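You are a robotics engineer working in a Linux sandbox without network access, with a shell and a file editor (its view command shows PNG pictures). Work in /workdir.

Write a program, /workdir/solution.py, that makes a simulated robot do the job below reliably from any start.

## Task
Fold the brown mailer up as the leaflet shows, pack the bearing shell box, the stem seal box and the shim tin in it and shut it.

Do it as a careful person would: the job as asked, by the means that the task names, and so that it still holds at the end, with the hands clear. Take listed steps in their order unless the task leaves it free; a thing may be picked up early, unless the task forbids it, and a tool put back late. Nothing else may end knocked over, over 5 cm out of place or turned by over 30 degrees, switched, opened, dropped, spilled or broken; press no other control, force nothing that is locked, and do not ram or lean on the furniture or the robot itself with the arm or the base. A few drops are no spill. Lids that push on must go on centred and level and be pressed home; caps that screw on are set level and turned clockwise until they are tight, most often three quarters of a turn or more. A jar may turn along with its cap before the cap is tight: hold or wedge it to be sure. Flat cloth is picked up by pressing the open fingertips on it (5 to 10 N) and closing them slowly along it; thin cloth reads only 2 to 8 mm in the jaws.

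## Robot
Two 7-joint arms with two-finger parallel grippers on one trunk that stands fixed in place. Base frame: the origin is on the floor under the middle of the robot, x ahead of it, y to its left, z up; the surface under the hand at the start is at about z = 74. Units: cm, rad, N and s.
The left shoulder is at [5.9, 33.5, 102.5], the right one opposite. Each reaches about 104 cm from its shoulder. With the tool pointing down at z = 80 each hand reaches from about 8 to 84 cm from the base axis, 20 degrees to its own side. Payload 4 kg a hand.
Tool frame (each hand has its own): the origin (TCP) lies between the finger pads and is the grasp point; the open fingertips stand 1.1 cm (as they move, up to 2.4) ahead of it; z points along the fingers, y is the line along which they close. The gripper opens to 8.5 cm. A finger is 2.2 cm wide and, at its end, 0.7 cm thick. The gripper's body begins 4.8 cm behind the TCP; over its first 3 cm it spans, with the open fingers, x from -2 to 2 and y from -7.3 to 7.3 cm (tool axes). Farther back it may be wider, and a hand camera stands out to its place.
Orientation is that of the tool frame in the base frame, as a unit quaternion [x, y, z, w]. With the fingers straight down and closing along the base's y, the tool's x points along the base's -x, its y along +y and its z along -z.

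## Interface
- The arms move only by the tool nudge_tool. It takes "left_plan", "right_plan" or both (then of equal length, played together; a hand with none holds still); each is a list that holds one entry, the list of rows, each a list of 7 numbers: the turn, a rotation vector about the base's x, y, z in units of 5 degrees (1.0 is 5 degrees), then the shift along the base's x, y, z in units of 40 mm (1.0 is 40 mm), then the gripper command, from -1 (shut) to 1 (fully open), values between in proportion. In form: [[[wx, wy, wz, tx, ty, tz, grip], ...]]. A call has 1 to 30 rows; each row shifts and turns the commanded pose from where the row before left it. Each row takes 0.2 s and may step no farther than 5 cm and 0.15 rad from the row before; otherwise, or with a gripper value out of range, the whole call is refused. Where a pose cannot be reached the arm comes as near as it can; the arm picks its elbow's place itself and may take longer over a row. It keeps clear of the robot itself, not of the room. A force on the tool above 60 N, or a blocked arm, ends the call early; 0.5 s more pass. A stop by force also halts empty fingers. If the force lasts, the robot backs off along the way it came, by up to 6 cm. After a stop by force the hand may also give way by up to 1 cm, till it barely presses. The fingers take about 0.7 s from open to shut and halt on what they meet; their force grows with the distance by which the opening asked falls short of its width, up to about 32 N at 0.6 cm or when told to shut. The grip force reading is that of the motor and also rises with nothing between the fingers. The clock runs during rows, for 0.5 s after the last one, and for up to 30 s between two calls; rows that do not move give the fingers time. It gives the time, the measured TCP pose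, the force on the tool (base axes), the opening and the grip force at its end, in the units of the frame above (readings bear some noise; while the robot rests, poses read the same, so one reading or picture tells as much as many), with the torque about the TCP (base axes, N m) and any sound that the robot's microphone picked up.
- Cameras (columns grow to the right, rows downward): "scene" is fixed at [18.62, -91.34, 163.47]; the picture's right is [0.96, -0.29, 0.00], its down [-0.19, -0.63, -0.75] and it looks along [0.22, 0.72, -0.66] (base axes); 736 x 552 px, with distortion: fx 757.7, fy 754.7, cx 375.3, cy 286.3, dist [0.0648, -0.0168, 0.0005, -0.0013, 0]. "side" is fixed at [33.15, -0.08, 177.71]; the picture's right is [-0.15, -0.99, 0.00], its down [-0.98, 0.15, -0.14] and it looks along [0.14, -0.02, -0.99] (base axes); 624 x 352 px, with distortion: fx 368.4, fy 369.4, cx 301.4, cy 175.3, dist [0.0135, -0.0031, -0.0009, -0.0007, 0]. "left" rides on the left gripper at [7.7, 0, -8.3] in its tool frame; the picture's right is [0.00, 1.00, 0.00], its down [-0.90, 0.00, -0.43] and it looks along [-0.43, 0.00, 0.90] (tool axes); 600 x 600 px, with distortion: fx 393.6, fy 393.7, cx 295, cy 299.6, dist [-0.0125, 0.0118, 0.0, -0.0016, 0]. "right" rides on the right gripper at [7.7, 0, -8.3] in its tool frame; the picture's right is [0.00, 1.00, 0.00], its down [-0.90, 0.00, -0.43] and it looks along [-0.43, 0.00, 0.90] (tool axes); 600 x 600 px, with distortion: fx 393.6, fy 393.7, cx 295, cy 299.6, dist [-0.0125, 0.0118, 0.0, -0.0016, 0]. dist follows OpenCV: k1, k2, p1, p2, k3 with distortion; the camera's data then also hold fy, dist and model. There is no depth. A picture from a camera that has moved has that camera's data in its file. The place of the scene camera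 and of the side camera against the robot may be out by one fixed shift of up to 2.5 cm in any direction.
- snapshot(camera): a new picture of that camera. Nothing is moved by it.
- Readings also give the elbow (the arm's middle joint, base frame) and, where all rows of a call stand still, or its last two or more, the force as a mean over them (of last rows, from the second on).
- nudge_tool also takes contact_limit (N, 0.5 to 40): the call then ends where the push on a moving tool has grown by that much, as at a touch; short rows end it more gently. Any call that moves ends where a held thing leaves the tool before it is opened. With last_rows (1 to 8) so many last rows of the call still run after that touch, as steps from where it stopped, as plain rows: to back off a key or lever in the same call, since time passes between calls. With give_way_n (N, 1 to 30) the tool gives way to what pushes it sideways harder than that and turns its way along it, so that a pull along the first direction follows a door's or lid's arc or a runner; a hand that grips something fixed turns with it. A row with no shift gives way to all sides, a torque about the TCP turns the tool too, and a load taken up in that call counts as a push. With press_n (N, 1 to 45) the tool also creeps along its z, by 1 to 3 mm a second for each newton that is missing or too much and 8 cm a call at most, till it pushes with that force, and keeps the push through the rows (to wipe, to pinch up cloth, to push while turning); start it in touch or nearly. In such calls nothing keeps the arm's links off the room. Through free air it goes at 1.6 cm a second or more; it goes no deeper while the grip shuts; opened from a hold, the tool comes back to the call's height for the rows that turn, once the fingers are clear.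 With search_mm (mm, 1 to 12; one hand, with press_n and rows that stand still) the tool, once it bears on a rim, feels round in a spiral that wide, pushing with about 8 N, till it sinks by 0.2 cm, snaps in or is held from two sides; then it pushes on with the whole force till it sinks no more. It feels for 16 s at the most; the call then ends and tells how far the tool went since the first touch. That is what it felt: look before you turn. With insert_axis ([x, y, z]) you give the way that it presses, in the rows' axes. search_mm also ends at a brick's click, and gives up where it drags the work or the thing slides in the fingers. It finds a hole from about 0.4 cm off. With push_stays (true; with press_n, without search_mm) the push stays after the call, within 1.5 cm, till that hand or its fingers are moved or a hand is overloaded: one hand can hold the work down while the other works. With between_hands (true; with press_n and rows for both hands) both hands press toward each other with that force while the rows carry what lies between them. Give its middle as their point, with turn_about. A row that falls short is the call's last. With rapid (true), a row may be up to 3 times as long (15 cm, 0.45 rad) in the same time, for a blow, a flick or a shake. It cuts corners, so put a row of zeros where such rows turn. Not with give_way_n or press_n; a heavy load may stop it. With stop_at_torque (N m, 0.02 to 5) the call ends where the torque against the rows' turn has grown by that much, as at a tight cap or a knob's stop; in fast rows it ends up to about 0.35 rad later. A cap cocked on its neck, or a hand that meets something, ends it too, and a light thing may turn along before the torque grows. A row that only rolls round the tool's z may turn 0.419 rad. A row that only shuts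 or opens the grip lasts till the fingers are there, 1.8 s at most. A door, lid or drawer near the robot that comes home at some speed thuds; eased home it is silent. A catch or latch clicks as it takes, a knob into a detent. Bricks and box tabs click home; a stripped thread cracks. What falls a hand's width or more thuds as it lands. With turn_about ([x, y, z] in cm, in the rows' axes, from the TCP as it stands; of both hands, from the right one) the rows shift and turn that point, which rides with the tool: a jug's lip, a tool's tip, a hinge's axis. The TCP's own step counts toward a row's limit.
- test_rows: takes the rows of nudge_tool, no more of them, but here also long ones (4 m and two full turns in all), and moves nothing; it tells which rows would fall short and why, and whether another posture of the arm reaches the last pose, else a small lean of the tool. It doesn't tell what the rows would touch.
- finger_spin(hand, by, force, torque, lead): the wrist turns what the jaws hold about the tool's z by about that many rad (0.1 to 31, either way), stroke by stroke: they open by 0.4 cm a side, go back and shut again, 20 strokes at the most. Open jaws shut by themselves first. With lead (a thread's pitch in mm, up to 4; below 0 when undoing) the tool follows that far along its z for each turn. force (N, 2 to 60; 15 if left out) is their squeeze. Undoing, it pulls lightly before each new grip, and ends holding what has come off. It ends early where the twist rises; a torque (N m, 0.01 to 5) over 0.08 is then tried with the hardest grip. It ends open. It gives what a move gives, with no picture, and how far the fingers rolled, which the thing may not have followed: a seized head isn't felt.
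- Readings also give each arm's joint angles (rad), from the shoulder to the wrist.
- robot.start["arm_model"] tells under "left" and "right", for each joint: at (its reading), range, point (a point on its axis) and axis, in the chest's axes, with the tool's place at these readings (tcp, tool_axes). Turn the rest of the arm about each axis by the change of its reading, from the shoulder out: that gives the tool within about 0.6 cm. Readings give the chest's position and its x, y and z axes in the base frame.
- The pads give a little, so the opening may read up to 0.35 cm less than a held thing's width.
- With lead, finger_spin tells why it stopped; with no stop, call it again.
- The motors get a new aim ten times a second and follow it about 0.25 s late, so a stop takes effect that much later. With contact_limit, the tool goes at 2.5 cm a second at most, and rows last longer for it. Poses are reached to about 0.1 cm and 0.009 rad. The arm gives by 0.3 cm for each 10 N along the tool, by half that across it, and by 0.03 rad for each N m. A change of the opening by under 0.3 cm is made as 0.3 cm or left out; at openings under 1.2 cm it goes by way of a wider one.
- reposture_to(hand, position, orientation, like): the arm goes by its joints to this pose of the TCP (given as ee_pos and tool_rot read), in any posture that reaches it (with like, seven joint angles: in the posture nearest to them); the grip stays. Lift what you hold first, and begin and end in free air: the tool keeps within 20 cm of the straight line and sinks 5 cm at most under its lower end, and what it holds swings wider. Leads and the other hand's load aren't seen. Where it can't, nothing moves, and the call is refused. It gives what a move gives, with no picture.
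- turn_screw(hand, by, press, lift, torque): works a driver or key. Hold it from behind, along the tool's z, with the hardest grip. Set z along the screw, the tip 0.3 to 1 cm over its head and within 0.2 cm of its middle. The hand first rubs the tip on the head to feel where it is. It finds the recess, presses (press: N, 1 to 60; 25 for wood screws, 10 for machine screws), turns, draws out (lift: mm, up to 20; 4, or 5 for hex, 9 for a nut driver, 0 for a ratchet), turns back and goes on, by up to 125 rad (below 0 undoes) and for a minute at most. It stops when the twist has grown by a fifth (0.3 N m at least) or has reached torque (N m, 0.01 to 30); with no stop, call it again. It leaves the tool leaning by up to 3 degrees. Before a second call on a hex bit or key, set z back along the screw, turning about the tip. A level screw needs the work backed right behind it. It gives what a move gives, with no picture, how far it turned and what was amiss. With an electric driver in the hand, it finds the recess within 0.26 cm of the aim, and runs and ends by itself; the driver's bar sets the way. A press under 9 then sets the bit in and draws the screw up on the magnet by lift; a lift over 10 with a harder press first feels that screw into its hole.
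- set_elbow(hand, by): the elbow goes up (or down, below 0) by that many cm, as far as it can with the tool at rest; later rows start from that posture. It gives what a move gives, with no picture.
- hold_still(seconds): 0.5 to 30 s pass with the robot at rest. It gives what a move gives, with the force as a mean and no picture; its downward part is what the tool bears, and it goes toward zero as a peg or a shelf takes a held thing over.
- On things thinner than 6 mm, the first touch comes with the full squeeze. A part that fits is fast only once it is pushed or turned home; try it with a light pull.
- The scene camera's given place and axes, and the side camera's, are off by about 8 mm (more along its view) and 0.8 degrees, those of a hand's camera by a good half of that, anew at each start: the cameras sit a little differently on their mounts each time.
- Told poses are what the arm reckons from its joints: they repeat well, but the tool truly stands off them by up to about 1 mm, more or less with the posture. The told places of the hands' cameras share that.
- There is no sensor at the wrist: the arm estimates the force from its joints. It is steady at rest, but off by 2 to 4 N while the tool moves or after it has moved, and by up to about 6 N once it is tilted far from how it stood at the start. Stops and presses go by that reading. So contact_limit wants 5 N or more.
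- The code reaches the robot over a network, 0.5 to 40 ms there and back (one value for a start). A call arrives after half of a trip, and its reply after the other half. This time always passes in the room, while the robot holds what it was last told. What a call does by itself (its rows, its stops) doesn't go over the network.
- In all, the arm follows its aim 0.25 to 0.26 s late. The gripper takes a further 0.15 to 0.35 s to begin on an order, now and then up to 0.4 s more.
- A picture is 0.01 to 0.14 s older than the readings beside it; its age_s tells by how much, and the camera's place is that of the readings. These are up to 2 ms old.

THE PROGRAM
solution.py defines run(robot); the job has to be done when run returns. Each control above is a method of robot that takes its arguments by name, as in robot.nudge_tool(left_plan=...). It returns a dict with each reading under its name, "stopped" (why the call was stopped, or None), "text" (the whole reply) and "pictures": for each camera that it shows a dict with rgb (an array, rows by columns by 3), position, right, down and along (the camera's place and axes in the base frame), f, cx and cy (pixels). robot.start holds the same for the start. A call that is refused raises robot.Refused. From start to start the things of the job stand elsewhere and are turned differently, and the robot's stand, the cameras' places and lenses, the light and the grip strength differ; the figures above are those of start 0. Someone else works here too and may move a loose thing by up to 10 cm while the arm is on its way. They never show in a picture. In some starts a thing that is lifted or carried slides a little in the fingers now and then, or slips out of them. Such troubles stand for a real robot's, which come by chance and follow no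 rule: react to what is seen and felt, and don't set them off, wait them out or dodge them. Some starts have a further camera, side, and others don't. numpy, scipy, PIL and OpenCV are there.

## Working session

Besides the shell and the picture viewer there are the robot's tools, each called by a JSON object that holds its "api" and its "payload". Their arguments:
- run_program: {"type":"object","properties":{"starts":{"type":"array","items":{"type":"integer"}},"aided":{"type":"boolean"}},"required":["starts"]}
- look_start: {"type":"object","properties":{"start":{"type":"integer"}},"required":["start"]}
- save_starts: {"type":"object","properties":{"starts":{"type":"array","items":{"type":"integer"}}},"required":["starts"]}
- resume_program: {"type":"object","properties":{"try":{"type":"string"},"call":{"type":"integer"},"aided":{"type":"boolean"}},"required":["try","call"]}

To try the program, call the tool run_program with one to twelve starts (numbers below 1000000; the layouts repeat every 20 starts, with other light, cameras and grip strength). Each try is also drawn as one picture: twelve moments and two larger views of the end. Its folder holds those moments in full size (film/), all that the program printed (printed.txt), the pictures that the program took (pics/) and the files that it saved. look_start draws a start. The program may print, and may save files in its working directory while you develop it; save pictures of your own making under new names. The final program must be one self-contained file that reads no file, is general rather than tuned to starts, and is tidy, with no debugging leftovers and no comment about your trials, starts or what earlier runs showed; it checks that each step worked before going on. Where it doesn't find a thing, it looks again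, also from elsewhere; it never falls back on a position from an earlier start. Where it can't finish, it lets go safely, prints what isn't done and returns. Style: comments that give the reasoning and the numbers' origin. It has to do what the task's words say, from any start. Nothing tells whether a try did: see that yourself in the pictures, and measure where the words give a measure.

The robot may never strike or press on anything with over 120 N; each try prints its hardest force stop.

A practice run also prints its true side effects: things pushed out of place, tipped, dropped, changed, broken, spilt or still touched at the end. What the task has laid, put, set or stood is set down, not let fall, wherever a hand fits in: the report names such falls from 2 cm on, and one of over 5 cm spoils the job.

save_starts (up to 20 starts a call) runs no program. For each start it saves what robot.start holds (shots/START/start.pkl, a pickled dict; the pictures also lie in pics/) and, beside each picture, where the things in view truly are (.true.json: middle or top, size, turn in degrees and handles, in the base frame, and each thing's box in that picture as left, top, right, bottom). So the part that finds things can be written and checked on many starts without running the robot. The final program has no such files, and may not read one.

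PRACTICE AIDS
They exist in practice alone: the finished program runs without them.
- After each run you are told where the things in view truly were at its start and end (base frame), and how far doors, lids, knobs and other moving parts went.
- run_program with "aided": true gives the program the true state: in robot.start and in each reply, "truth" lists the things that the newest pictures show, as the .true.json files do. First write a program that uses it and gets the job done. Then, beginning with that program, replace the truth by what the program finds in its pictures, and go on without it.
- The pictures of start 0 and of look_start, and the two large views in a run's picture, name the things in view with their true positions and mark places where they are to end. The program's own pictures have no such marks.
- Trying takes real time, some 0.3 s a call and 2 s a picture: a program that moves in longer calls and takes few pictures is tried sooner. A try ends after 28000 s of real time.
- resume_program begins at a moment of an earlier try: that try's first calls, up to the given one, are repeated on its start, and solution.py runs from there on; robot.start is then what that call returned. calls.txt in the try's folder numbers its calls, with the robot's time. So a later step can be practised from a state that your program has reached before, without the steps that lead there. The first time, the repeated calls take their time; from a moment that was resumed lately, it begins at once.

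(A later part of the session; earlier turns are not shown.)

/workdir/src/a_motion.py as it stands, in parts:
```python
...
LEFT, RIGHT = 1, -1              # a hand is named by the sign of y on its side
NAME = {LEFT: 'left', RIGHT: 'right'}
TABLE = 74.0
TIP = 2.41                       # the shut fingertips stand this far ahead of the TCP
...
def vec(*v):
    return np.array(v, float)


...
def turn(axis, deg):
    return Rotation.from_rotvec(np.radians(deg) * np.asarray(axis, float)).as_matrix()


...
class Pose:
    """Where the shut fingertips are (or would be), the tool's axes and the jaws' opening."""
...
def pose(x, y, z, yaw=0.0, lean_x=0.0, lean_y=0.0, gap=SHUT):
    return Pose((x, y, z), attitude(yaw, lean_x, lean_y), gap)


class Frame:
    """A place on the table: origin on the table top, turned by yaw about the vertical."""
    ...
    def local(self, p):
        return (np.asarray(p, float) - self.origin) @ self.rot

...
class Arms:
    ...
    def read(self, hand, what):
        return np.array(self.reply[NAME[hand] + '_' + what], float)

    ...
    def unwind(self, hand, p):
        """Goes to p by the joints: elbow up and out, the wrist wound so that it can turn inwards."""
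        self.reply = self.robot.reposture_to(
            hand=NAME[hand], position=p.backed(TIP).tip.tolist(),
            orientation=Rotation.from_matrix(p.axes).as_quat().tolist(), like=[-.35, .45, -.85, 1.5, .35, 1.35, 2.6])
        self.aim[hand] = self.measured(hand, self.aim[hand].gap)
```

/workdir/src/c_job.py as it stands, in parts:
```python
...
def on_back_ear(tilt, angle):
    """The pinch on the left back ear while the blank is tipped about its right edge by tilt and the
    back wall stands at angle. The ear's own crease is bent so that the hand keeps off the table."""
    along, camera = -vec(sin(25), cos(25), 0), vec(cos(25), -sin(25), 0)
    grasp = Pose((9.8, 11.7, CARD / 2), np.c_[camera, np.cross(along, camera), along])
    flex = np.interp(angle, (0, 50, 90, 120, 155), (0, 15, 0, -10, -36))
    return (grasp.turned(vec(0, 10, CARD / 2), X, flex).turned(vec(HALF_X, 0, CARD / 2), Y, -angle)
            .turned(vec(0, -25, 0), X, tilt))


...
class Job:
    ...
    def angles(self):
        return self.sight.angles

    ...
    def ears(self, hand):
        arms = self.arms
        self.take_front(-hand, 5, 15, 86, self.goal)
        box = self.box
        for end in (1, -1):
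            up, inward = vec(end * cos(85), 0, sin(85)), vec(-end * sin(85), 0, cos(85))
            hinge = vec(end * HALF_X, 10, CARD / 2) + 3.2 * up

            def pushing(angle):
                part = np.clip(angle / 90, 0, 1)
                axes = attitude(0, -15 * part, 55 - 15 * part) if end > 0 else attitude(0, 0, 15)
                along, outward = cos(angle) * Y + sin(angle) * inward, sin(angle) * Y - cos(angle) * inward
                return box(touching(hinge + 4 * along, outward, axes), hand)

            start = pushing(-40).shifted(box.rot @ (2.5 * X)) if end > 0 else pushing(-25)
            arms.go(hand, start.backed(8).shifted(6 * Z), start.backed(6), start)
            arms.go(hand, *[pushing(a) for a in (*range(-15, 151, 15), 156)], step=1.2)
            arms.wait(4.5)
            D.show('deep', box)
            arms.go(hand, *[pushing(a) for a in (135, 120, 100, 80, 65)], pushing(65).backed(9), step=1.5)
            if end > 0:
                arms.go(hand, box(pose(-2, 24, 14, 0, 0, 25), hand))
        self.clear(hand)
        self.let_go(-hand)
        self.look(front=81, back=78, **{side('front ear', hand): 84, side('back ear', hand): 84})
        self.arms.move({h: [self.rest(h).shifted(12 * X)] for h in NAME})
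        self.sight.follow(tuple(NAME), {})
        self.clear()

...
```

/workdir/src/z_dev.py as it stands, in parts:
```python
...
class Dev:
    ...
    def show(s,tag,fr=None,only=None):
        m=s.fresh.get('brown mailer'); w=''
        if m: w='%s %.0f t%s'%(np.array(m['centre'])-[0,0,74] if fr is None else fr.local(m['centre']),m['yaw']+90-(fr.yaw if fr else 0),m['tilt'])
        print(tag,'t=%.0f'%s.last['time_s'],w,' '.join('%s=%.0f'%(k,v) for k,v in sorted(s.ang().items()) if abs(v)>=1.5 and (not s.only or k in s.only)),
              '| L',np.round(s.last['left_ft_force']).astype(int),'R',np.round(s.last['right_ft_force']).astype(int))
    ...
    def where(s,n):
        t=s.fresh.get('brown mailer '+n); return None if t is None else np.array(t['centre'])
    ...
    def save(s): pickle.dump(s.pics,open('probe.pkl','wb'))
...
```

View /workdir/dev/a.png

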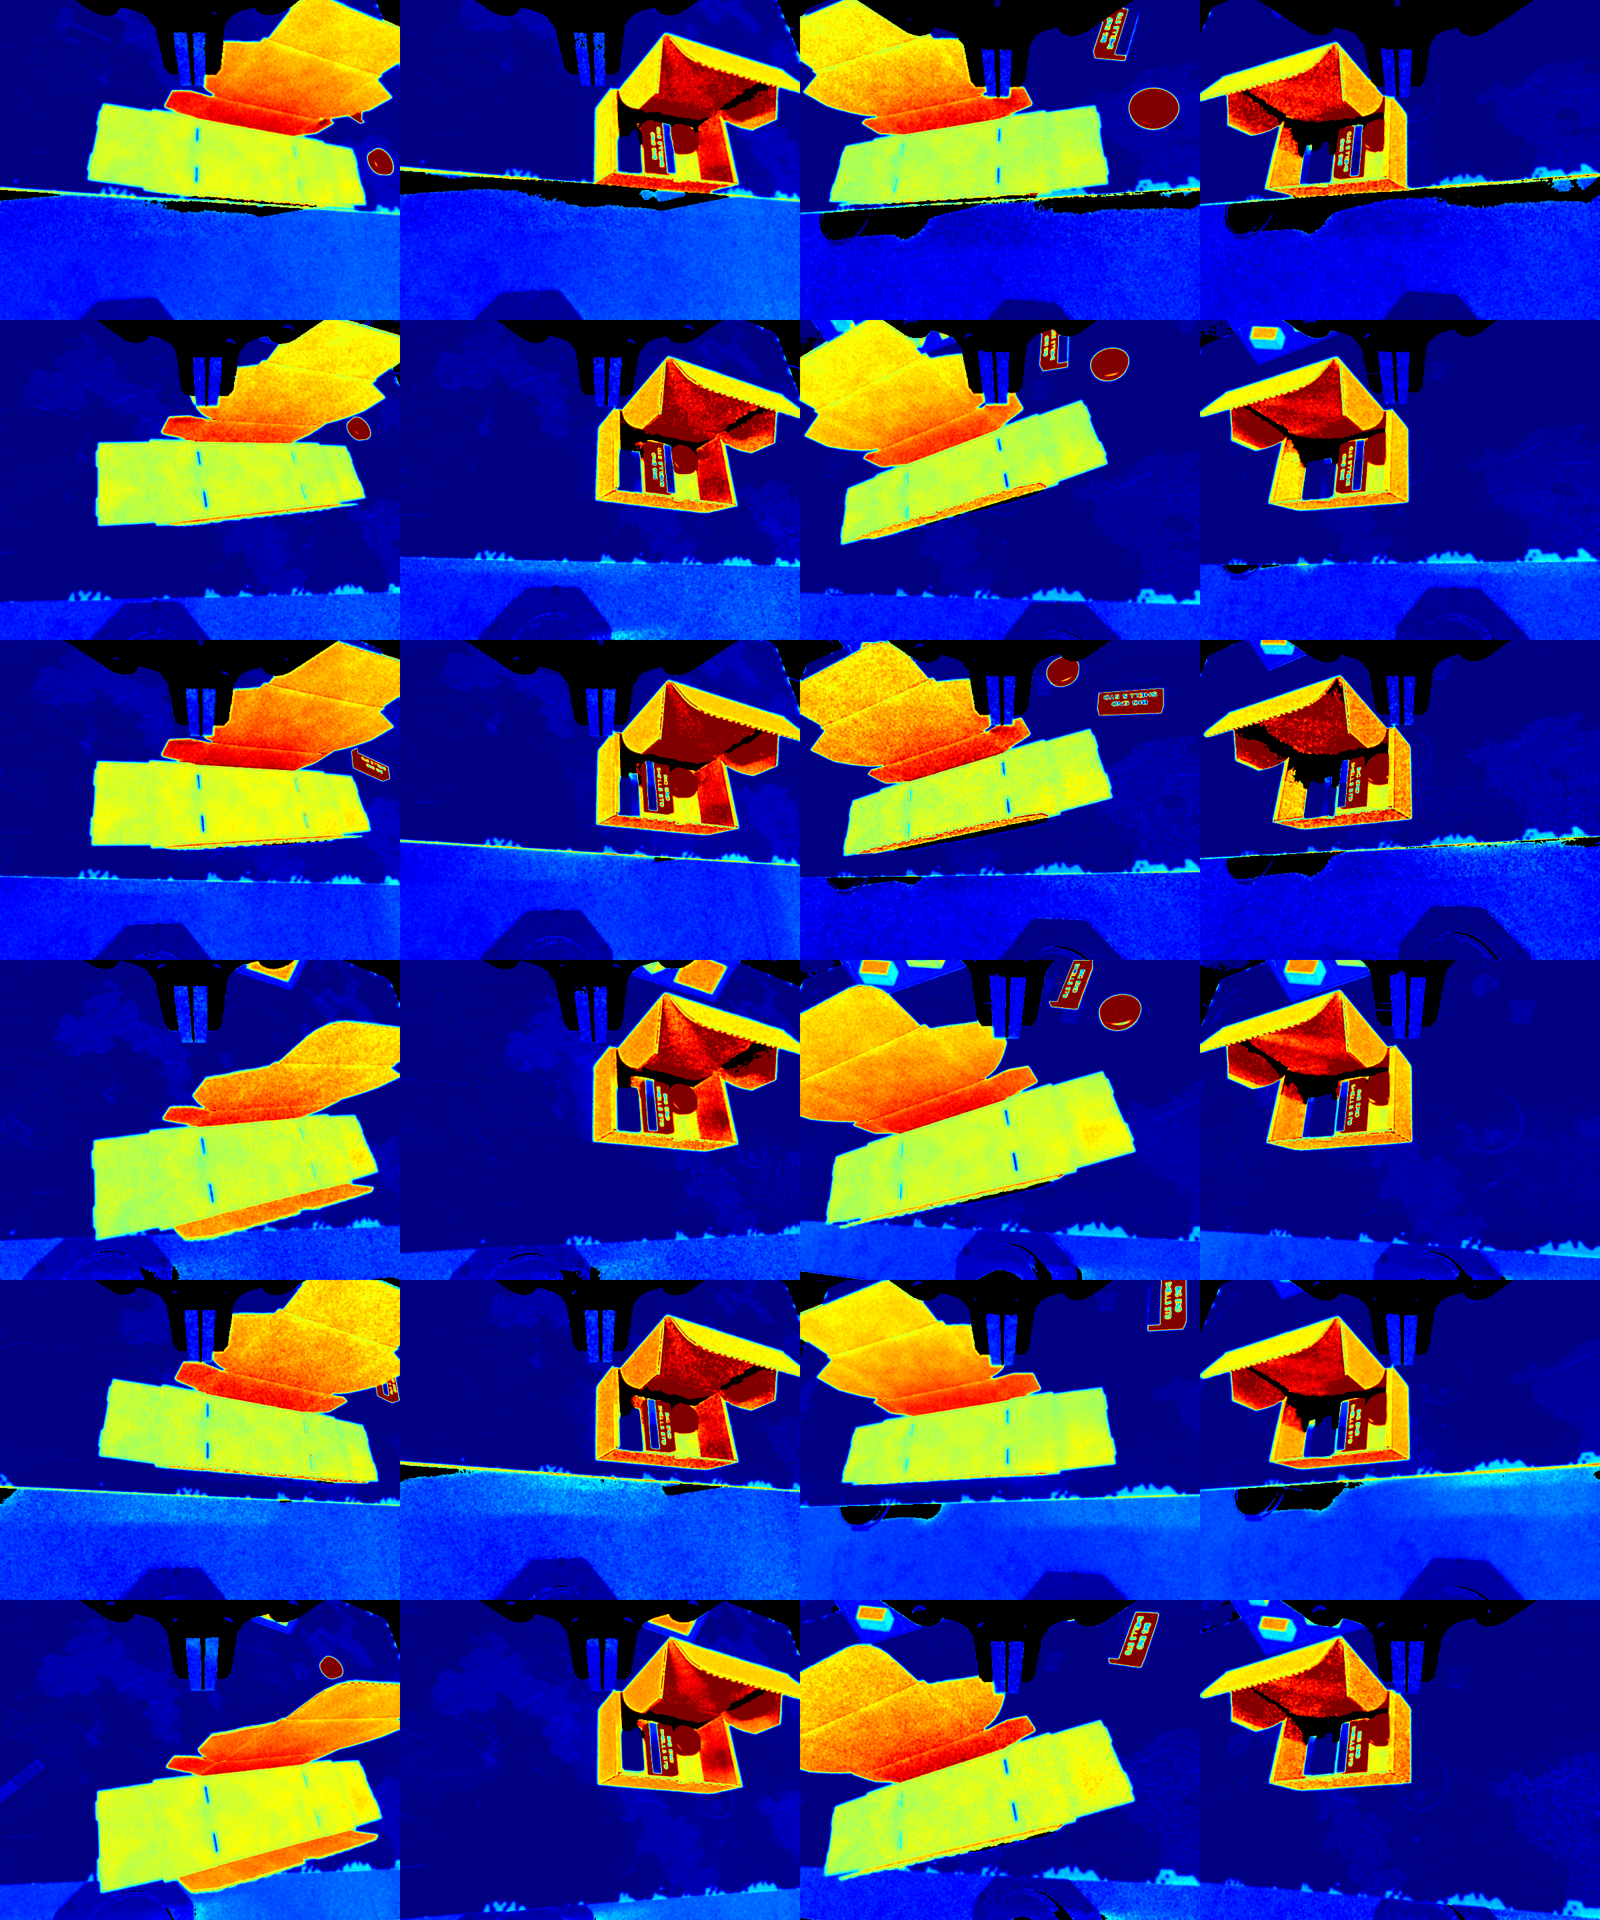

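```bash
cd /workdir; cat > src/b_sight.py <<'E'


# The blank, in its own frame: origin under the floor's middle, x towards the lid, y to the left.
HALF_X, HALF_Y = 6.15, 10.32     # the floor's creases
WALL = 6.92                      # from a floor crease to the wall's top
TOP = .69                        # the strip between a side's outer and inner wall
CARD = .3


def side(part, hand):
    return NAME[hand] + ' ' + part


def mirrored(outline):
    return outline + [(x, -y) for x, y in reversed(outline)]


def panels():
    """Each panel of the flat blank: its name, the panel that it hangs on, the way out from their
    crease, and its convex outline, which begins on that crease."""
    rim = HALF_X + WALL
    yield 'floor', None, X, mirrored([(-HALF_X, HALF_Y), (HALF_X, HALF_Y)])
    yield 'front', 'floor', -X, mirrored([(-HALF_X, 10), (-rim, 10)])
    yield 'back', 'floor', X, mirrored([(HALF_X, 10), (rim, 10)])
    yield 'lid', 'back', X, mirrored([(rim, 9.2), (25.02, 9.2)])
    yield 'flap', 'lid', X, mirrored([(25.02, 8.8), (29.4, 8.8), (30.8, 8.1), (31.4, 6.6)])
    ear = np.array([(6.5, 10), (6.5, 15.8), (11.3, 15.8), (12.7, 13.3), (12.85, 10)])
    wing = [(13.3, 9.2), (13.6, 10.5), (14.9, 12.5), (18.4, 15.3), (22.4, 15.3), (24.5, 9.2)]

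    def strip(y, length, half, half_end):
        return [(half, y), (half_end, y + length), (-half_end, y + length), (-half, y)]

    for hand in NAME:
        for name, parent, outline in (
                ('front ear', 'front', ear * (-1, 1)), ('back ear', 'back', ear), ('wing', 'lid', wing),
                ('outer', 'floor', strip(HALF_Y, WALL, 6.3, 6.3)),
                ('top', side('outer', hand), strip(HALF_Y + WALL, TOP, 6.3, 6.3)),
                ('inner', side('top', hand), strip(HALF_Y + WALL + TOP, 6.78, 5.9, 5.6))):
            yield side(name, hand), parent, hand * Y, np.array(outline) * (1, hand)


class Blank:
    """The mailer as stiff panels on creases. A state is x, y, yaw and then the creases' angles."""

    def __init__(self):
        self.names, parents, outward, outlines = zip(*panels())
        self.creases = self.names[1:]
        self.parents = [self.names.index(p) for p in parents[1:]]
        self.axes = np.cross(outward[1:], Z)
        outlines = [np.c_[o, np.full(len(o), CARD / 2)] for o in outlines]
        self.hinges = np.array([o[0] for o in outlines[1:]])
        self.corners = self.both_faces(outlines)
        self.cuts = np.cumsum([len(o) for o in outlines])[:-1]
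        # Points a centimetre apart along every edge, each with a neighbour that gives the edge's direction.
        marks, ahead = [], []
        for outline in outlines:
            steps = [(a + (b - a) * (k + .5) / n, (b - a) / np.linalg.norm(b - a))
                     for a, b in zip(outline, np.roll(outline, -1, 0))
                     for n in [int(round(np.linalg.norm(b - a)))] for k in range(n)]
            marks.append(np.array([p for p, _ in steps]))
            ahead.append(np.array([p + .2 * d for p, d in steps]))
        self.marks, self.ahead = self.both_faces(marks), self.both_faces(ahead)

    @staticmethod
    def both_faces(points):
        panel = np.repeat(np.arange(len(points)), [len(p) for p in points])
        return panel, np.vstack(points)[:, None] + np.array([-Z, Z]) * CARD / 2

    def placed(self, state, *sets):
        """Where sets of the flat blank's points are in the base frame when it is folded to this state."""
        rots, shifts = [turn(Z, state[2])], [vec(*state[:2], TABLE)]
        folds = Rotation.from_rotvec(self.axes * np.radians(state[3:])[:, None]).as_matrix()
        for parent, hinge, fold in zip(self.parents, self.hinges, folds):
            rots.append(rots[parent] @ fold)
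            shifts.append(shifts[parent] + rots[parent] @ (hinge - fold @ hinge))
        rots, shifts = np.array(rots), np.array(shifts)
        return [points @ rots[panel].transpose(0, 2, 1) + shifts[panel, None] for panel, points in sets]

    def cover(self, pixels, shape, scale=1):
        """The mask of the mailer whose corners lie at these pixels, in a picture made smaller by scale."""
        mask = np.zeros(shape, np.uint8)
        for corners in np.split(((pixels + .5) / scale - .5) * 16, self.cuts):
            cv2.fillConvexPoly(mask, cv2.convexHull(corners.reshape(-1, 2).astype(np.int32)), 1, shift=4)
        return mask


def cuboid(*ranges):
    return np.array(np.meshgrid(*ranges)).reshape(3, -1).T


def sample(picture, pixels):
    """The picture's values between its pixels; NaN outside."""
    u, v = np.moveaxis(pixels.astype(np.float32), -1, 0)
    return cv2.remap(picture, u, v, cv2.INTER_LINEAR, borderValue=np.nan)


# What a hand hides, in its tool axes from the shut fingertips: fingers, links, body with camera, wrist.
HAND_PARTS = [cuboid((-1.4, 1.4), (-3.3, 3.3), (.3, -6)), cuboid((-2.2, 2.2), (-7, 7), (-5, -12)),
              cuboid((-6.5, 10), (-4.8, 4.8), (-10.5, -21)), cuboid((-5, 5), (-5, 5), (-20, -38))]


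class View:
    """A picture of a hand's camera. mount is that camera's error on its hand: a turn in degrees and a
    shift in cm, in its own axes; all views of a camera share the one array."""
    SCALE = 4

    def __init__(self, picture, mount, own, other):
        self.rgb = cv2.GaussianBlur(picture['rgb'].astype(np.float32), (0, 0), .8) + 4
        self.position = np.array(picture['position'], float)
        self.axes = np.array([picture[axis] for axis in ('right', 'down', 'along')], float)
        self.focal, self.centre = vec(picture['f'], picture['fy']), vec(picture['cx'], picture['cy'])
        self.dist, self.mount, self.own, self.other = np.array(picture['dist'], float), mount, own, other
        self.hidden = self.colour = self.tan = self.votes = None

    def camera(self):
        axes = Rotation.from_rotvec(np.radians(self.mount[:3])).as_matrix().T @ self.axes
        return self.position + self.mount[3:] @ self.axes, axes

    def project(self, points):
        position, axes = self.camera()
        q = (points - position) @ axes.T
        p = q[..., :2] / np.maximum(q[..., 2:], 1)
        k1, k2, p1, p2, _ = self.dist
        r2 = np.minimum((p ** 2).sum(-1, keepdims=True), 2)
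        tangential = 2 * p * np.clip(p @ vec(p2, p1), -.01, .01)[..., None] + r2 * vec(p2, p1)
        return (p * (1 + k1 * r2 + k2 * r2 ** 2) + tangential) * self.focal + self.centre

    def on_plane(self, pixels, z):
        """Where the rays of these pixels come down to the height z."""
        position, axes = self.camera()
        p = cv2.undistortPoints(((pixels - self.centre) / self.focal).reshape(-1, 1, 2), np.eye(3), self.dist)
        rays = np.c_[p[:, 0], np.ones(len(p))] @ axes
        return position + rays * ((z - position[2]) / np.minimum(rays[:, 2], -.05))[:, None]

    def develop(self, white):
        """Sorts the pixels by their colour against that of the table."""
        colour = self.rgb / white
        red, green, blue = np.moveaxis(np.log(colour), -1, 0)
        hidden = (colour.max(2) < .2).astype(np.uint8)
        pads = cuboid((-1.3, 1.3), (-1.2 - self.own.gap / 2, 1.2 + self.own.gap / 2), (.4, -5))
        for hand, parts in ((self.own, [pads] * (self.own.gap < 1)), (self.other, HAND_PARTS)):
            for part in parts:
                corners = hand.tip + part @ hand.axes.T
                if ((corners - self.position) @ self.axes[2]).min() > 2:
                    cv2.fillConvexPoly(hidden, cv2.convexHull(self.project(corners).astype(np.int32)), 1)
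        self.hidden, self.colour = hidden > 0, np.dstack([red - green, green - blue, green])
        # Card has log(red / blue) of 0.42 and more, the table 0, its chipped edge and the floor under 0.3.
        painted = (red - green > .55) | (green - blue > .75) | (blue - red > .3)
        unknown = cv2.dilate((hidden | painted).astype(np.uint8), np.ones((3, 3))) > 0
        self.tan = np.where(unknown, np.nan, np.clip(red - blue, 0, .5)).astype(np.float32)
        votes = np.where(unknown, 0, np.clip((red - blue - .32) / .06, -1, 1)).astype(np.float32)
        self.votes = cv2.resize(votes, None, fx=1 / self.SCALE, fy=1 / self.SCALE, interpolation=cv2.INTER_AREA)
        return self


class Fit:
    """Lays the model of the mailer on the card that some views show."""

    def __init__(self, blank, views):
        self.blank, self.views = blank, views

    def overlap(self, state):
        """Card pixels less other pixels that the model covers."""
        corners, = self.blank.placed(state, self.blank.corners)
        return sum(cv2.mean(v.votes * self.blank.cover(v.project(corners), v.votes.shape, v.SCALE))[0] * v.votes.size
                   for v in self.views)

    def slide(self, state, steps=(3, 1.5, .7, .3)):
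        """Shifts and turns the mailer for as long as the overlap grows."""
        best = self.overlap(state)
        for step in steps:
            moves = np.eye(3, len(state)) * vec(step, step, 3 * step)[:, None]
            for _ in range(10):
                score, trial = max(((self.overlap(state + m), state + m) for m in (*moves, *-moves)), key=lambda t: t[0])
                if score <= best:
                    break
                best, state = score, trial
        return best, state

    def swing(self, state, index, expected):
        """Tries a crease at all angles. Where the views don't tell, it stays as expected."""
        trials = [np.r_[state[:index], angle, state[index + 1:]] for angle in (expected, *range(0, 101, 10))]
        return max(trials, key=lambda s: self.overlap(s) - .25 * abs(s[index] - expected))

    def rim(self, view, state, reach):
        """The marks on the model's outline for which the picture has an edge of card within reach pixels:
        their numbers, faces, outward normals and edges, and how many marks were in plain view."""
        blank = self.blank
        corners, marks, ahead = (view.project(p) for p in blank.placed(state, blank.corners, blank.marks, blank.ahead))
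        along = (ahead - marks).mean(1)
        normal = along[:, ::-1] * (1, -1) / np.maximum(np.linalg.norm(along, axis=1, keepdims=True), 1e-6)
        middles = np.array([c.mean((0, 1)) for c in np.split(corners, blank.cuts)])[blank.marks[0]]
        normal *= np.where(((marks.mean(1) - middles) * normal).sum(1) < 0, -1, 1)[:, None]
        face = (marks * normal[:, None]).sum(2).argmax(1)
        at = marks[np.arange(len(face)), face]
        covered = blank.cover(corners, view.tan.shape).astype(np.float32)
        free = sample(covered, at[:, None] + normal[:, None] * vec(2, 4, 6)[:, None]).max(1) < .3
        offsets = np.arange(-reach - 3, reach + 3.1, .5)
        profile = sample(view.tan, at[:, None] + normal[:, None] * offsets[:, None])
        mean = np.lib.stride_tricks.sliding_window_view(profile, 6, axis=1).mean(2)
        inner, outer, offsets = mean[:, :-7], mean[:, 7:], offsets[6:-6]
        plain = free & np.isfinite((inner - outer)[:, len(offsets) // 2])
        step = np.where((inner > .3) & (outer < .32), np.nan_to_num(inner - outer), 0)
        best = (step * (1 - .4 * abs(offsets) / reach)).argmax(1)
        peak = step[np.arange(len(best)), best]
        weight = np.maximum(step - .6 * peak[:, None], 0) * (abs(offsets - offsets[best, None]) <= 2) + 1e-9
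        edge = at + normal * ((weight @ offsets) / weight.sum(1))[:, None]
        good = np.flatnonzero(plain & (peak > .17))
        return good, face[good], normal[good], edge[good], plain.sum()

    def refine(self, state, prior, spread, mounts=()):
        """Gauss-Newton on the distances between outline and edges, with the state drawn towards prior.
        Mounts that are given are corrected too. Returns the state and the share of the outline that fits."""
        count = len(state)
        values, prior = np.r_[state, np.ravel(mounts)], np.r_[prior, np.zeros(6 * len(mounts))]
        spread = np.r_[spread, np.tile([.6] * 3 + [.5] * 3, len(mounts))]

        def misses(values, rims):
            for mount, part in zip(mounts, values[count:].reshape(-1, 6)):
                mount[:] = part
            marks, = self.blank.placed(values[:count], self.blank.marks)
            return np.concatenate([((view.project(marks[good, face]) - edge) * normal).sum(1)
                                   for view, (good, face, normal, edge, _) in zip(self.views, rims)])

        for reach in (14, 10, 7, 5, 4, 3, 3):
            rims = [self.rim(view, values[:count], reach) for view in self.views]
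            miss = misses(values, rims)
            slopes = np.array([misses(values + d, rims) - miss for d in np.eye(len(values)) * .01]).T / .01
            change = np.zeros(len(values))
            for _ in range(4):
                # Neighbouring marks err alike, so each counts as if it were good to only 2 pixels.
                weight = 1 / (1 + ((miss + slopes @ change) / (reach / 3)) ** 2) / 2 ** 2
                change = np.linalg.solve(slopes.T * weight @ slopes + np.diag(spread ** -2.0),
                                         (prior - values) / spread ** 2 - slopes.T @ (weight * miss))
            values = values + change
        miss = misses(values, rims)
        self.rims, self.miss = rims, miss  #D
        return values[:count], (abs(miss) < 1.5).sum() / max(sum(r[4] for r in rims), 40)
E
cat > dev/off.py <<'E'
"""offline harness helpers"""
import pickle,glob,sys,time,numpy as np,cv2
from PIL import Image,ImageDraw
exec(open('/workdir/src/a_motion.py').read()); exec(open('/workdir/src/b_sight.py').read())
np.set_printoptions(precision=2,suppress=True,linewidth=200)
TN={'front wall':'front','back wall':'back','lid':'lid','tuck flap':'flap',**{h+' '+a:h+' '+b for h in('left','right') for a,b in(('front ear','front ear'),('back ear','back ear'),('outer wall','outer'),('wall top','top'),('inner wall','inner'),('lid wing','wing'))}}
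def true_pose(t):
    m=t.get('brown mailer')
    if not m: return None
    A=[(0,0)];B=[m['centre'][:2]]
    for n,p in(('front wall',(-HALF_X,0)),('back wall',(HALF_X,0)),('left outer wall',(0,HALF_Y)),('right outer wall',(0,-HALF_Y))):
        q=t.get('brown mailer '+n)
        if q: A.append(p);B.append(q['pivot'][:2])
    for s,h in((1,'left'),(-1,'right')):
        for n in('wall top','inner wall'):
            q=t.get('brown mailer %s %s'%(h,n)); o=t.get('brown mailer %s outer wall'%h)
            if q and o and abs(o['now'])<3 and n=='wall top': A.append((0,s*(HALF_Y+WALL)));B.append(q['pivot'][:2])
    A=np.array(A,float);B=np.array(B,float)
    if len(A)<2: return vec(*B[0],m['yaw']+90)
    a=(A-A.mean(0))@[1,1j];b=(B-B.mean(0))@[1,1j]; r=np.angle((b*a.conj()).sum()); o=B.mean(0)@[1,1j]-np.exp(1j*r)*(A.mean(0)@[1,1j])
    return vec(o.real,o.imag,np.degrees(r))
def true_angles(t): return {TN[k[13:]]:v['now'] for k,v in t.items() if 'now' in v}
def hand_of(k,p): return p['hand'] if 'hand' in p else LEFT if k.endswith('_l') else RIGHT
def mkview(k,p,mounts):
    h=hand_of(k,p)
    if 'hands' in p: own,other=[Pose(*p['hands'][s]) for s in(h,-h)]
    else:
        cam=np.array([p['right'],p['down'],p['along']]).T; ct=np.array([[0,1,0],[-.9026,0,-.4305],[-.4305,0,.9026]]).T
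        ax=cam@ct.T; own=Pose(p['position']-ax@vec(7.7,0,-8.3)+TIP*ax[:,2],ax,p['gap']); other=pose(0,0,300)
    return View(p,mounts[h],own,other)
def draw(view,blank,state,rim=None,S=2):
    im=cv2.resize(np.clip(view.rgb*1.2,0,255).astype('u1'),None,fx=S,fy=S)
    im[cv2.resize(np.isnan(view.tan).astype('u1'),None,fx=S,fy=S)>0,2]=110
    c=view.project(blank.placed(state,blank.corners)[0])
    for q in np.split(c,blank.cuts): cv2.polylines(im,[(((q.mean(1)+.5)*S-.5)*16).astype('i4')],True,(0,255,0),1,cv2.LINE_AA,4)
    if rim is not None:
        for e in rim[3]: cv2.circle(im,tuple((((e+.5)*S-.5)*16).astype(int).tolist()),32,(255,0,0),-1,cv2.LINE_AA,4)
    return im[:480*S][::-1,::-1]
def sheet(ims,c=4,W=2000,out='/workdir/dev/a.png'):
    h,w=ims[0].shape[:2]; c=min(c,len(ims)); R=(len(ims)+c-1)//c; A=np.zeros((R*h,c*w,3),'u1')
    for i,m in enumerate(ims): A[i//c*h:i//c*h+h,i%c*w:i%c*w+w]=m
    im=Image.fromarray(A); im.thumbnail((W,W)); im.save(out)
def white_of(views):
    px=np.vstack([v.rgb[:340:4,::4].reshape(-1,3) for v in views])
    ok=(px[:,1]>np.percentile(px[:,1],45))&(abs(np.log(px[:,0]/px[:,2]))<.33)
    return np.median(px[ok],0)
E
cat > /tmp/t1.py <<'E'
exec(open('/workdir/dev/off.py').read())
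B=Blank(); res=[]
for run in sorted(glob.glob('runs/071_*')+glob.glob('runs/065_*')+glob.glob('runs/064_*')):
    d=pickle.load(open(run+'/probe.pkl','rb')); mounts={h:np.zeros(6) for h in NAME}
    ks=[k for k in d if 'survey' in k]; V=[mkview(k,d[k],mounts) for k in ks]
    for i in(0,1):
        w=white_of(V[i:4:2]); [v.develop(w) for v in V[i::2]]
    t0=time.time()
    F=Fit(B,V[:4]); grid=[np.r_[x,y,a,np.zeros(16)] for x in range(34,65,6) for y in range(-28,29,8) for a in range(-45,46,15)]
    st=sorted(grid,key=F.overlap)[-3:]
    sc,s=max((F.slide(q) for q in st),key=lambda t:t[0]); t1=time.time()
    tp=true_pose(d[ks[-1]]['truth'])
    F=Fit(B,V); sp=np.r_[10,10,20,np.full(16,.3)]
    s2,q=F.refine(s,s,sp,list(mounts.values()))
    print(run[5:],len(ks),'%.1f %.1f'%(t1-t0,time.time()-t1),s[:3]-tp,s2[:3]-tp,'q%.2f rms%.2f'%(q,np.median(abs(F.miss))),mounts[1],mounts[-1])
    if run.endswith('61'): sheet([draw(v,B,s2,r) for v,r in zip(V,F.rims)][2:],3)
    marks,=B.placed(s2,B.marks)
    for v,(good,face,normal,edge,_) in zip(V,F.rims):
        for g,f,e in zip(good,face,edge):
            p=Frame(*s2[:3]).local(v.on_plane(e[None],TABLE+f*CARD))[0]; res.append((g,f,*p[:2]))
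np.save('/tmp/res.npy',res)
E
python3 /tmp/t1.py
```

```text
064_start41 8 0.5 0.3 [0.61 0.3  1.57] [-0.13 -0.02  0.15] q0.84 rms0.51 [ 0.07 -0.17  0.02 -0.03  0.32 -0.7 ] [ 0.48  0.12 -0.11 -0.38 -0.57 -1.02]
064_start43 8 0.5 0.4 [ 0.28 -0.6  -0.36] [-0.07  0.05  0.03] q0.89 rms0.40 [ 0.38  0.42  0.13  0.47 -0.05  0.37] [-0.42  0.12  0.15 -0.09 -0.06 -0.66]
064_start52 8 0.5 0.4 [-0.42  0.18 -0.01] [ 0.05  0.13 -0.06] q0.88 rms0.36 [-0.31  0.53 -0.12 -0.65 -0.23 -0.68] [-0.07 -0.07  0.29  0.25  0.32 -0.07]
064_start55 8 0.5 0.4 [ 0.02 -0.24 -0.45] [-0.05 -0.01  0.14] q0.85 rms0.42 [ 0.38 -0.46 -0.11 -0.46 -0.3   0.48] [ 0.1   0.4  -0.39  0.36  0.36  0.01]
064_start56 8 0.5 0.4 [-0.5   0.11 -0.43] [-0.14 -0.   -0.01] q0.85 rms0.41 [-0.05 -0.39 -0.38  0.12  0.03  0.57] [-0.1   0.41  0.34  0.07  0.33 -0.09]
065_start41 8 0.5 0.4 [0.61 0.2  1.87] [-0.15 -0.02  0.12] q0.82 rms0.51 [ 0.16 -0.13  0.04 -0.04  0.4  -0.75] [ 0.46  0.13 -0.1  -0.39 -0.6  -0.99]
065_start43 8 0.3 0.3 [-0.02 -0.5  -0.96] [-0.05  0.03  0.02] q0.89 rms0.42 [ 0.41  0.43  0.13  0.42 -0.04  0.38] [-0.28  0.1   0.18 -0.09  0.01 -0.66]
065_start46 8 0.3 0.3 [ 0.62 -0.3  -0.42] [0.03 0.01 0.04] q0.93 rms0.47 [ 0.16  0.43  0.06 -0.12 -0.79  0.35] [ 0.22  0.13  0.33  0.    0.42 -1.03]
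065_start50 8 0.3 0.3 [-0.16 -0.22  0.67] [-0.08 -0.1   0.12] q0.85 rms0.44 [ 0.32  0.13  0.39  0.02  0.37 -0.15] [-0.24 -0.56 -0.26  0.06  0.27 -0.14]
065_start58 8 0.3 0.3 [-0.38  0.13 -1.49] [ 0.06 -0.03 -0.01] q0.90 rms0.42 [ 0.4  -0.23 -0.18  0.32 -0.27 -0.26] [-0.21  0.12  0.02 -0.11  0.59  0.84]
071_start61 8 0.3 0.3 [-0.59  0.3  -1.13] [-0.1  -0.13 -0.04] q0.83 rms0.48 [ 0.23  0.08 -0.08 -0.28  0.15  0.4 ] [-0.37  0.31 -0.17 -0.41  0.49 -0.22]
071_start67 8 0.3 0.3 [ 0.02  0.1  -0.18] [-0.04 -0.08  0.03] q0.94 rms0.46 [-0.13 -0.06 -0.36  0.29 -0.04 -0.79] [-0.56  0.19  0.59 -0.39 -0.31 -0.33]
071_start69 8 0.6 0.4 [-0.04 -0.44  0.57] [-0.01 -0.16 -0.01] q0.89 rms0.43 [-0.02  0.27 -0.6  -0.05  0.41 -0.3 ] [-0.07  0.64  0.25 -0.29 -0.17 -0.59]
071_start70 8 0.4 0.3 [ 0.24 -0.22  0.07] [-0.02 -0.1   0.04] q0.89 rms0.39 [ 0.33  0.06  0.08 -0.36  0.03  0.44] [ 0.14  0.35 -0.35 -0.03 -0.26  0.79]
071_start73 8 0.5 0.4 [ 0.5  -0.03 -0.25] [-0.04 -0.07  0.04] q0.91 rms0.37 [ 0.14 -0.   -0.24 -0.02 -0.21 -0.41] [-0.06  0.21 -0.04 -0.06 -0.14 -0.4 ]
071_start78 8 0.6 0.4 [-0.38 -0.31  0.09] [-0.04  0.08  0.04] q0.92 rms0.34 [-0.03  0.08  0.09  0.08  0.22  0.21] [-0.17  0.4  -0.15 -0.01  0.32  0.19]
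```

View /workdir/dev/a.png

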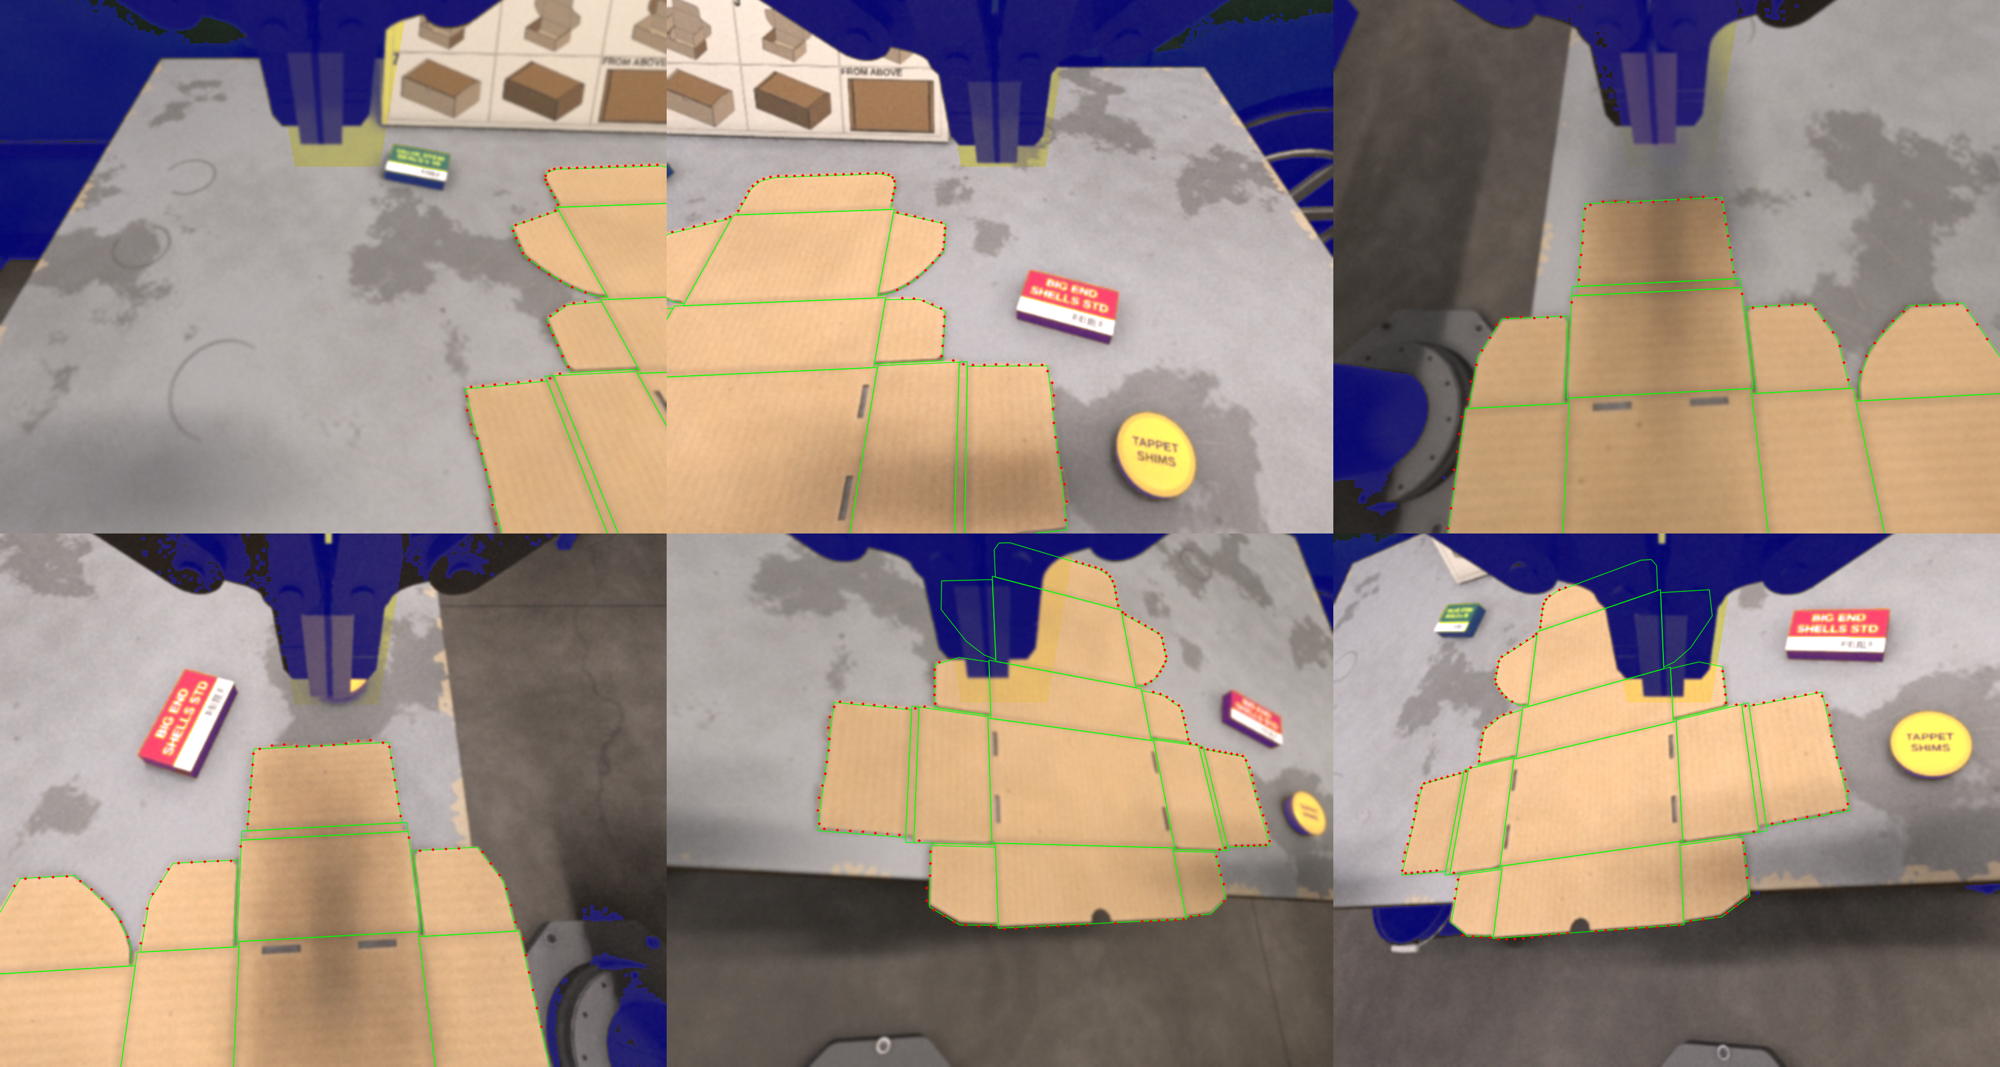

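```bash
cd /workdir; cat > /tmp/t2.py <<'E'
exec(open('/workdir/dev/off.py').read())
B=Blank(); R=np.load('/tmp/res.npy'); pan,M=B.marks; A=B.ahead[1]
out={}
for g in range(len(pan)):
    r=R[R[:,0]==g]
    if len(r)<8: continue
    p=M[g,0,:2]; t=(A[g,0]-M[g,0])[:2]/.2; n=vec(t[1],-t[0]); c=M[pan==pan[g],0,:2].mean(0); n*=np.sign((p-c)@n)
    e=(r[:,2:]-p)@n
    key=(B.names[pan[g]].replace('left ','').replace('right ',''),round(p[0],1),round(abs(p[1]),1))
    out.setdefault(key,[]).extend(e)
last=None
for k,e in out.items():
    if k[0]!=last: print('\n',k[0],end=': '); last=k[0]
    print('(%.1f,%.1f)%+.2f'%(k[1],k[2],np.median(e)),end=' ')
E
python3 /tmp/t2.py
```

```text
 front: (-13.1,9.5)+0.01 (-13.1,8.5)+0.01 (-13.1,7.5)+0.01 (-13.1,6.5)+0.01 (-13.1,5.5)+0.00 (-13.1,4.5)+0.00 (-13.1,3.5)+0.00 (-13.1,2.5)+0.00 (-13.1,1.5)-0.00 
 lid: (24.5,9.2)+0.08 
 flap: (25.6,8.8)-0.06 (26.7,8.8)-0.07 (27.8,8.8)-0.07 (28.9,8.8)-0.07 (29.8,8.6)-0.02 (30.4,8.3)-0.00 (31.0,7.7)+0.01 (31.2,7.0)+0.02 (31.4,6.1)-0.05 (31.4,5.1)-0.06 (31.4,4.1)-0.06 (31.4,3.0)-0.06 (31.4,2.0)-0.06 (31.4,1.0)-0.07 (31.4,0.0)-0.06 
 front ear: (-7.0,15.8)-0.07 (-7.9,15.8)-0.03 (-8.9,15.8)-0.04 (-9.9,15.8)-0.03 (-10.8,15.8)-0.01 (-11.5,15.4)-0.03 (-12.0,14.6)-0.04 (-12.5,13.7)-0.04 (-12.7,12.8)-0.03 (-12.8,11.6)+0.00 (-12.8,10.6)+0.01 
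 back ear: (7.0,15.8)-0.09 (7.9,15.8)-0.05 (8.9,15.8)-0.05 (9.9,15.8)-0.05 (10.8,15.8)-0.05 (11.5,15.4)-0.03 (12.0,14.6)-0.03 (12.5,13.7)-0.05 (12.7,12.8)-0.02 (12.8,11.6)+0.00 (12.8,10.6)+0.01 
 wing: (13.9,11.0)+0.01 (14.6,12.0)+0.01 (15.3,12.8)+0.00 (16.2,13.6)+0.07 (17.1,14.2)+0.05 (18.0,15.0)-0.06 (18.9,15.3)-0.08 (19.9,15.3)-0.08 (20.9,15.3)-0.09 (21.9,15.3)-0.09 (22.6,14.8)-0.11 (22.9,13.8)-0.10 (23.3,12.8)-0.09 (23.6,11.7)-0.07 (24.0,10.7)-0.07 (24.3,9.7)-0.07 
 outer: (6.3,16.7)+0.01 (-6.3,16.7)-0.04 
 top: (6.3,17.6)-0.31 (-6.3,17.6)-0.31 
 inner: (5.9,18.4)-0.02 (5.8,19.4)-0.00 (5.8,20.4)-0.00 (5.8,21.3)-0.00 (5.7,22.3)-0.00 (5.7,23.3)-0.00 (5.6,24.2)-0.02 (5.1,24.7)-0.05 (4.1,24.7)+0.19 (3.1,24.7)+0.19 (2.0,24.7)+0.02 (1.0,24.7)-0.05 (0.0,24.7)-0.05 (-1.0,24.7)-0.04 (-2.0,24.7)+0.03 (-3.1,24.7)+0.20 (-4.1,24.7)+0.20 (-5.1,24.7)-0.05 (-5.6,24.2)-0.04 (-5.7,23.3)-0.05 (-5.7,22.3)-0.05 (-5.8,21.3)-0.06 (-5.8,20.4)-0.05 (-5.8,19.4)-0.06 (-5.9,18.4)-0.07 
```

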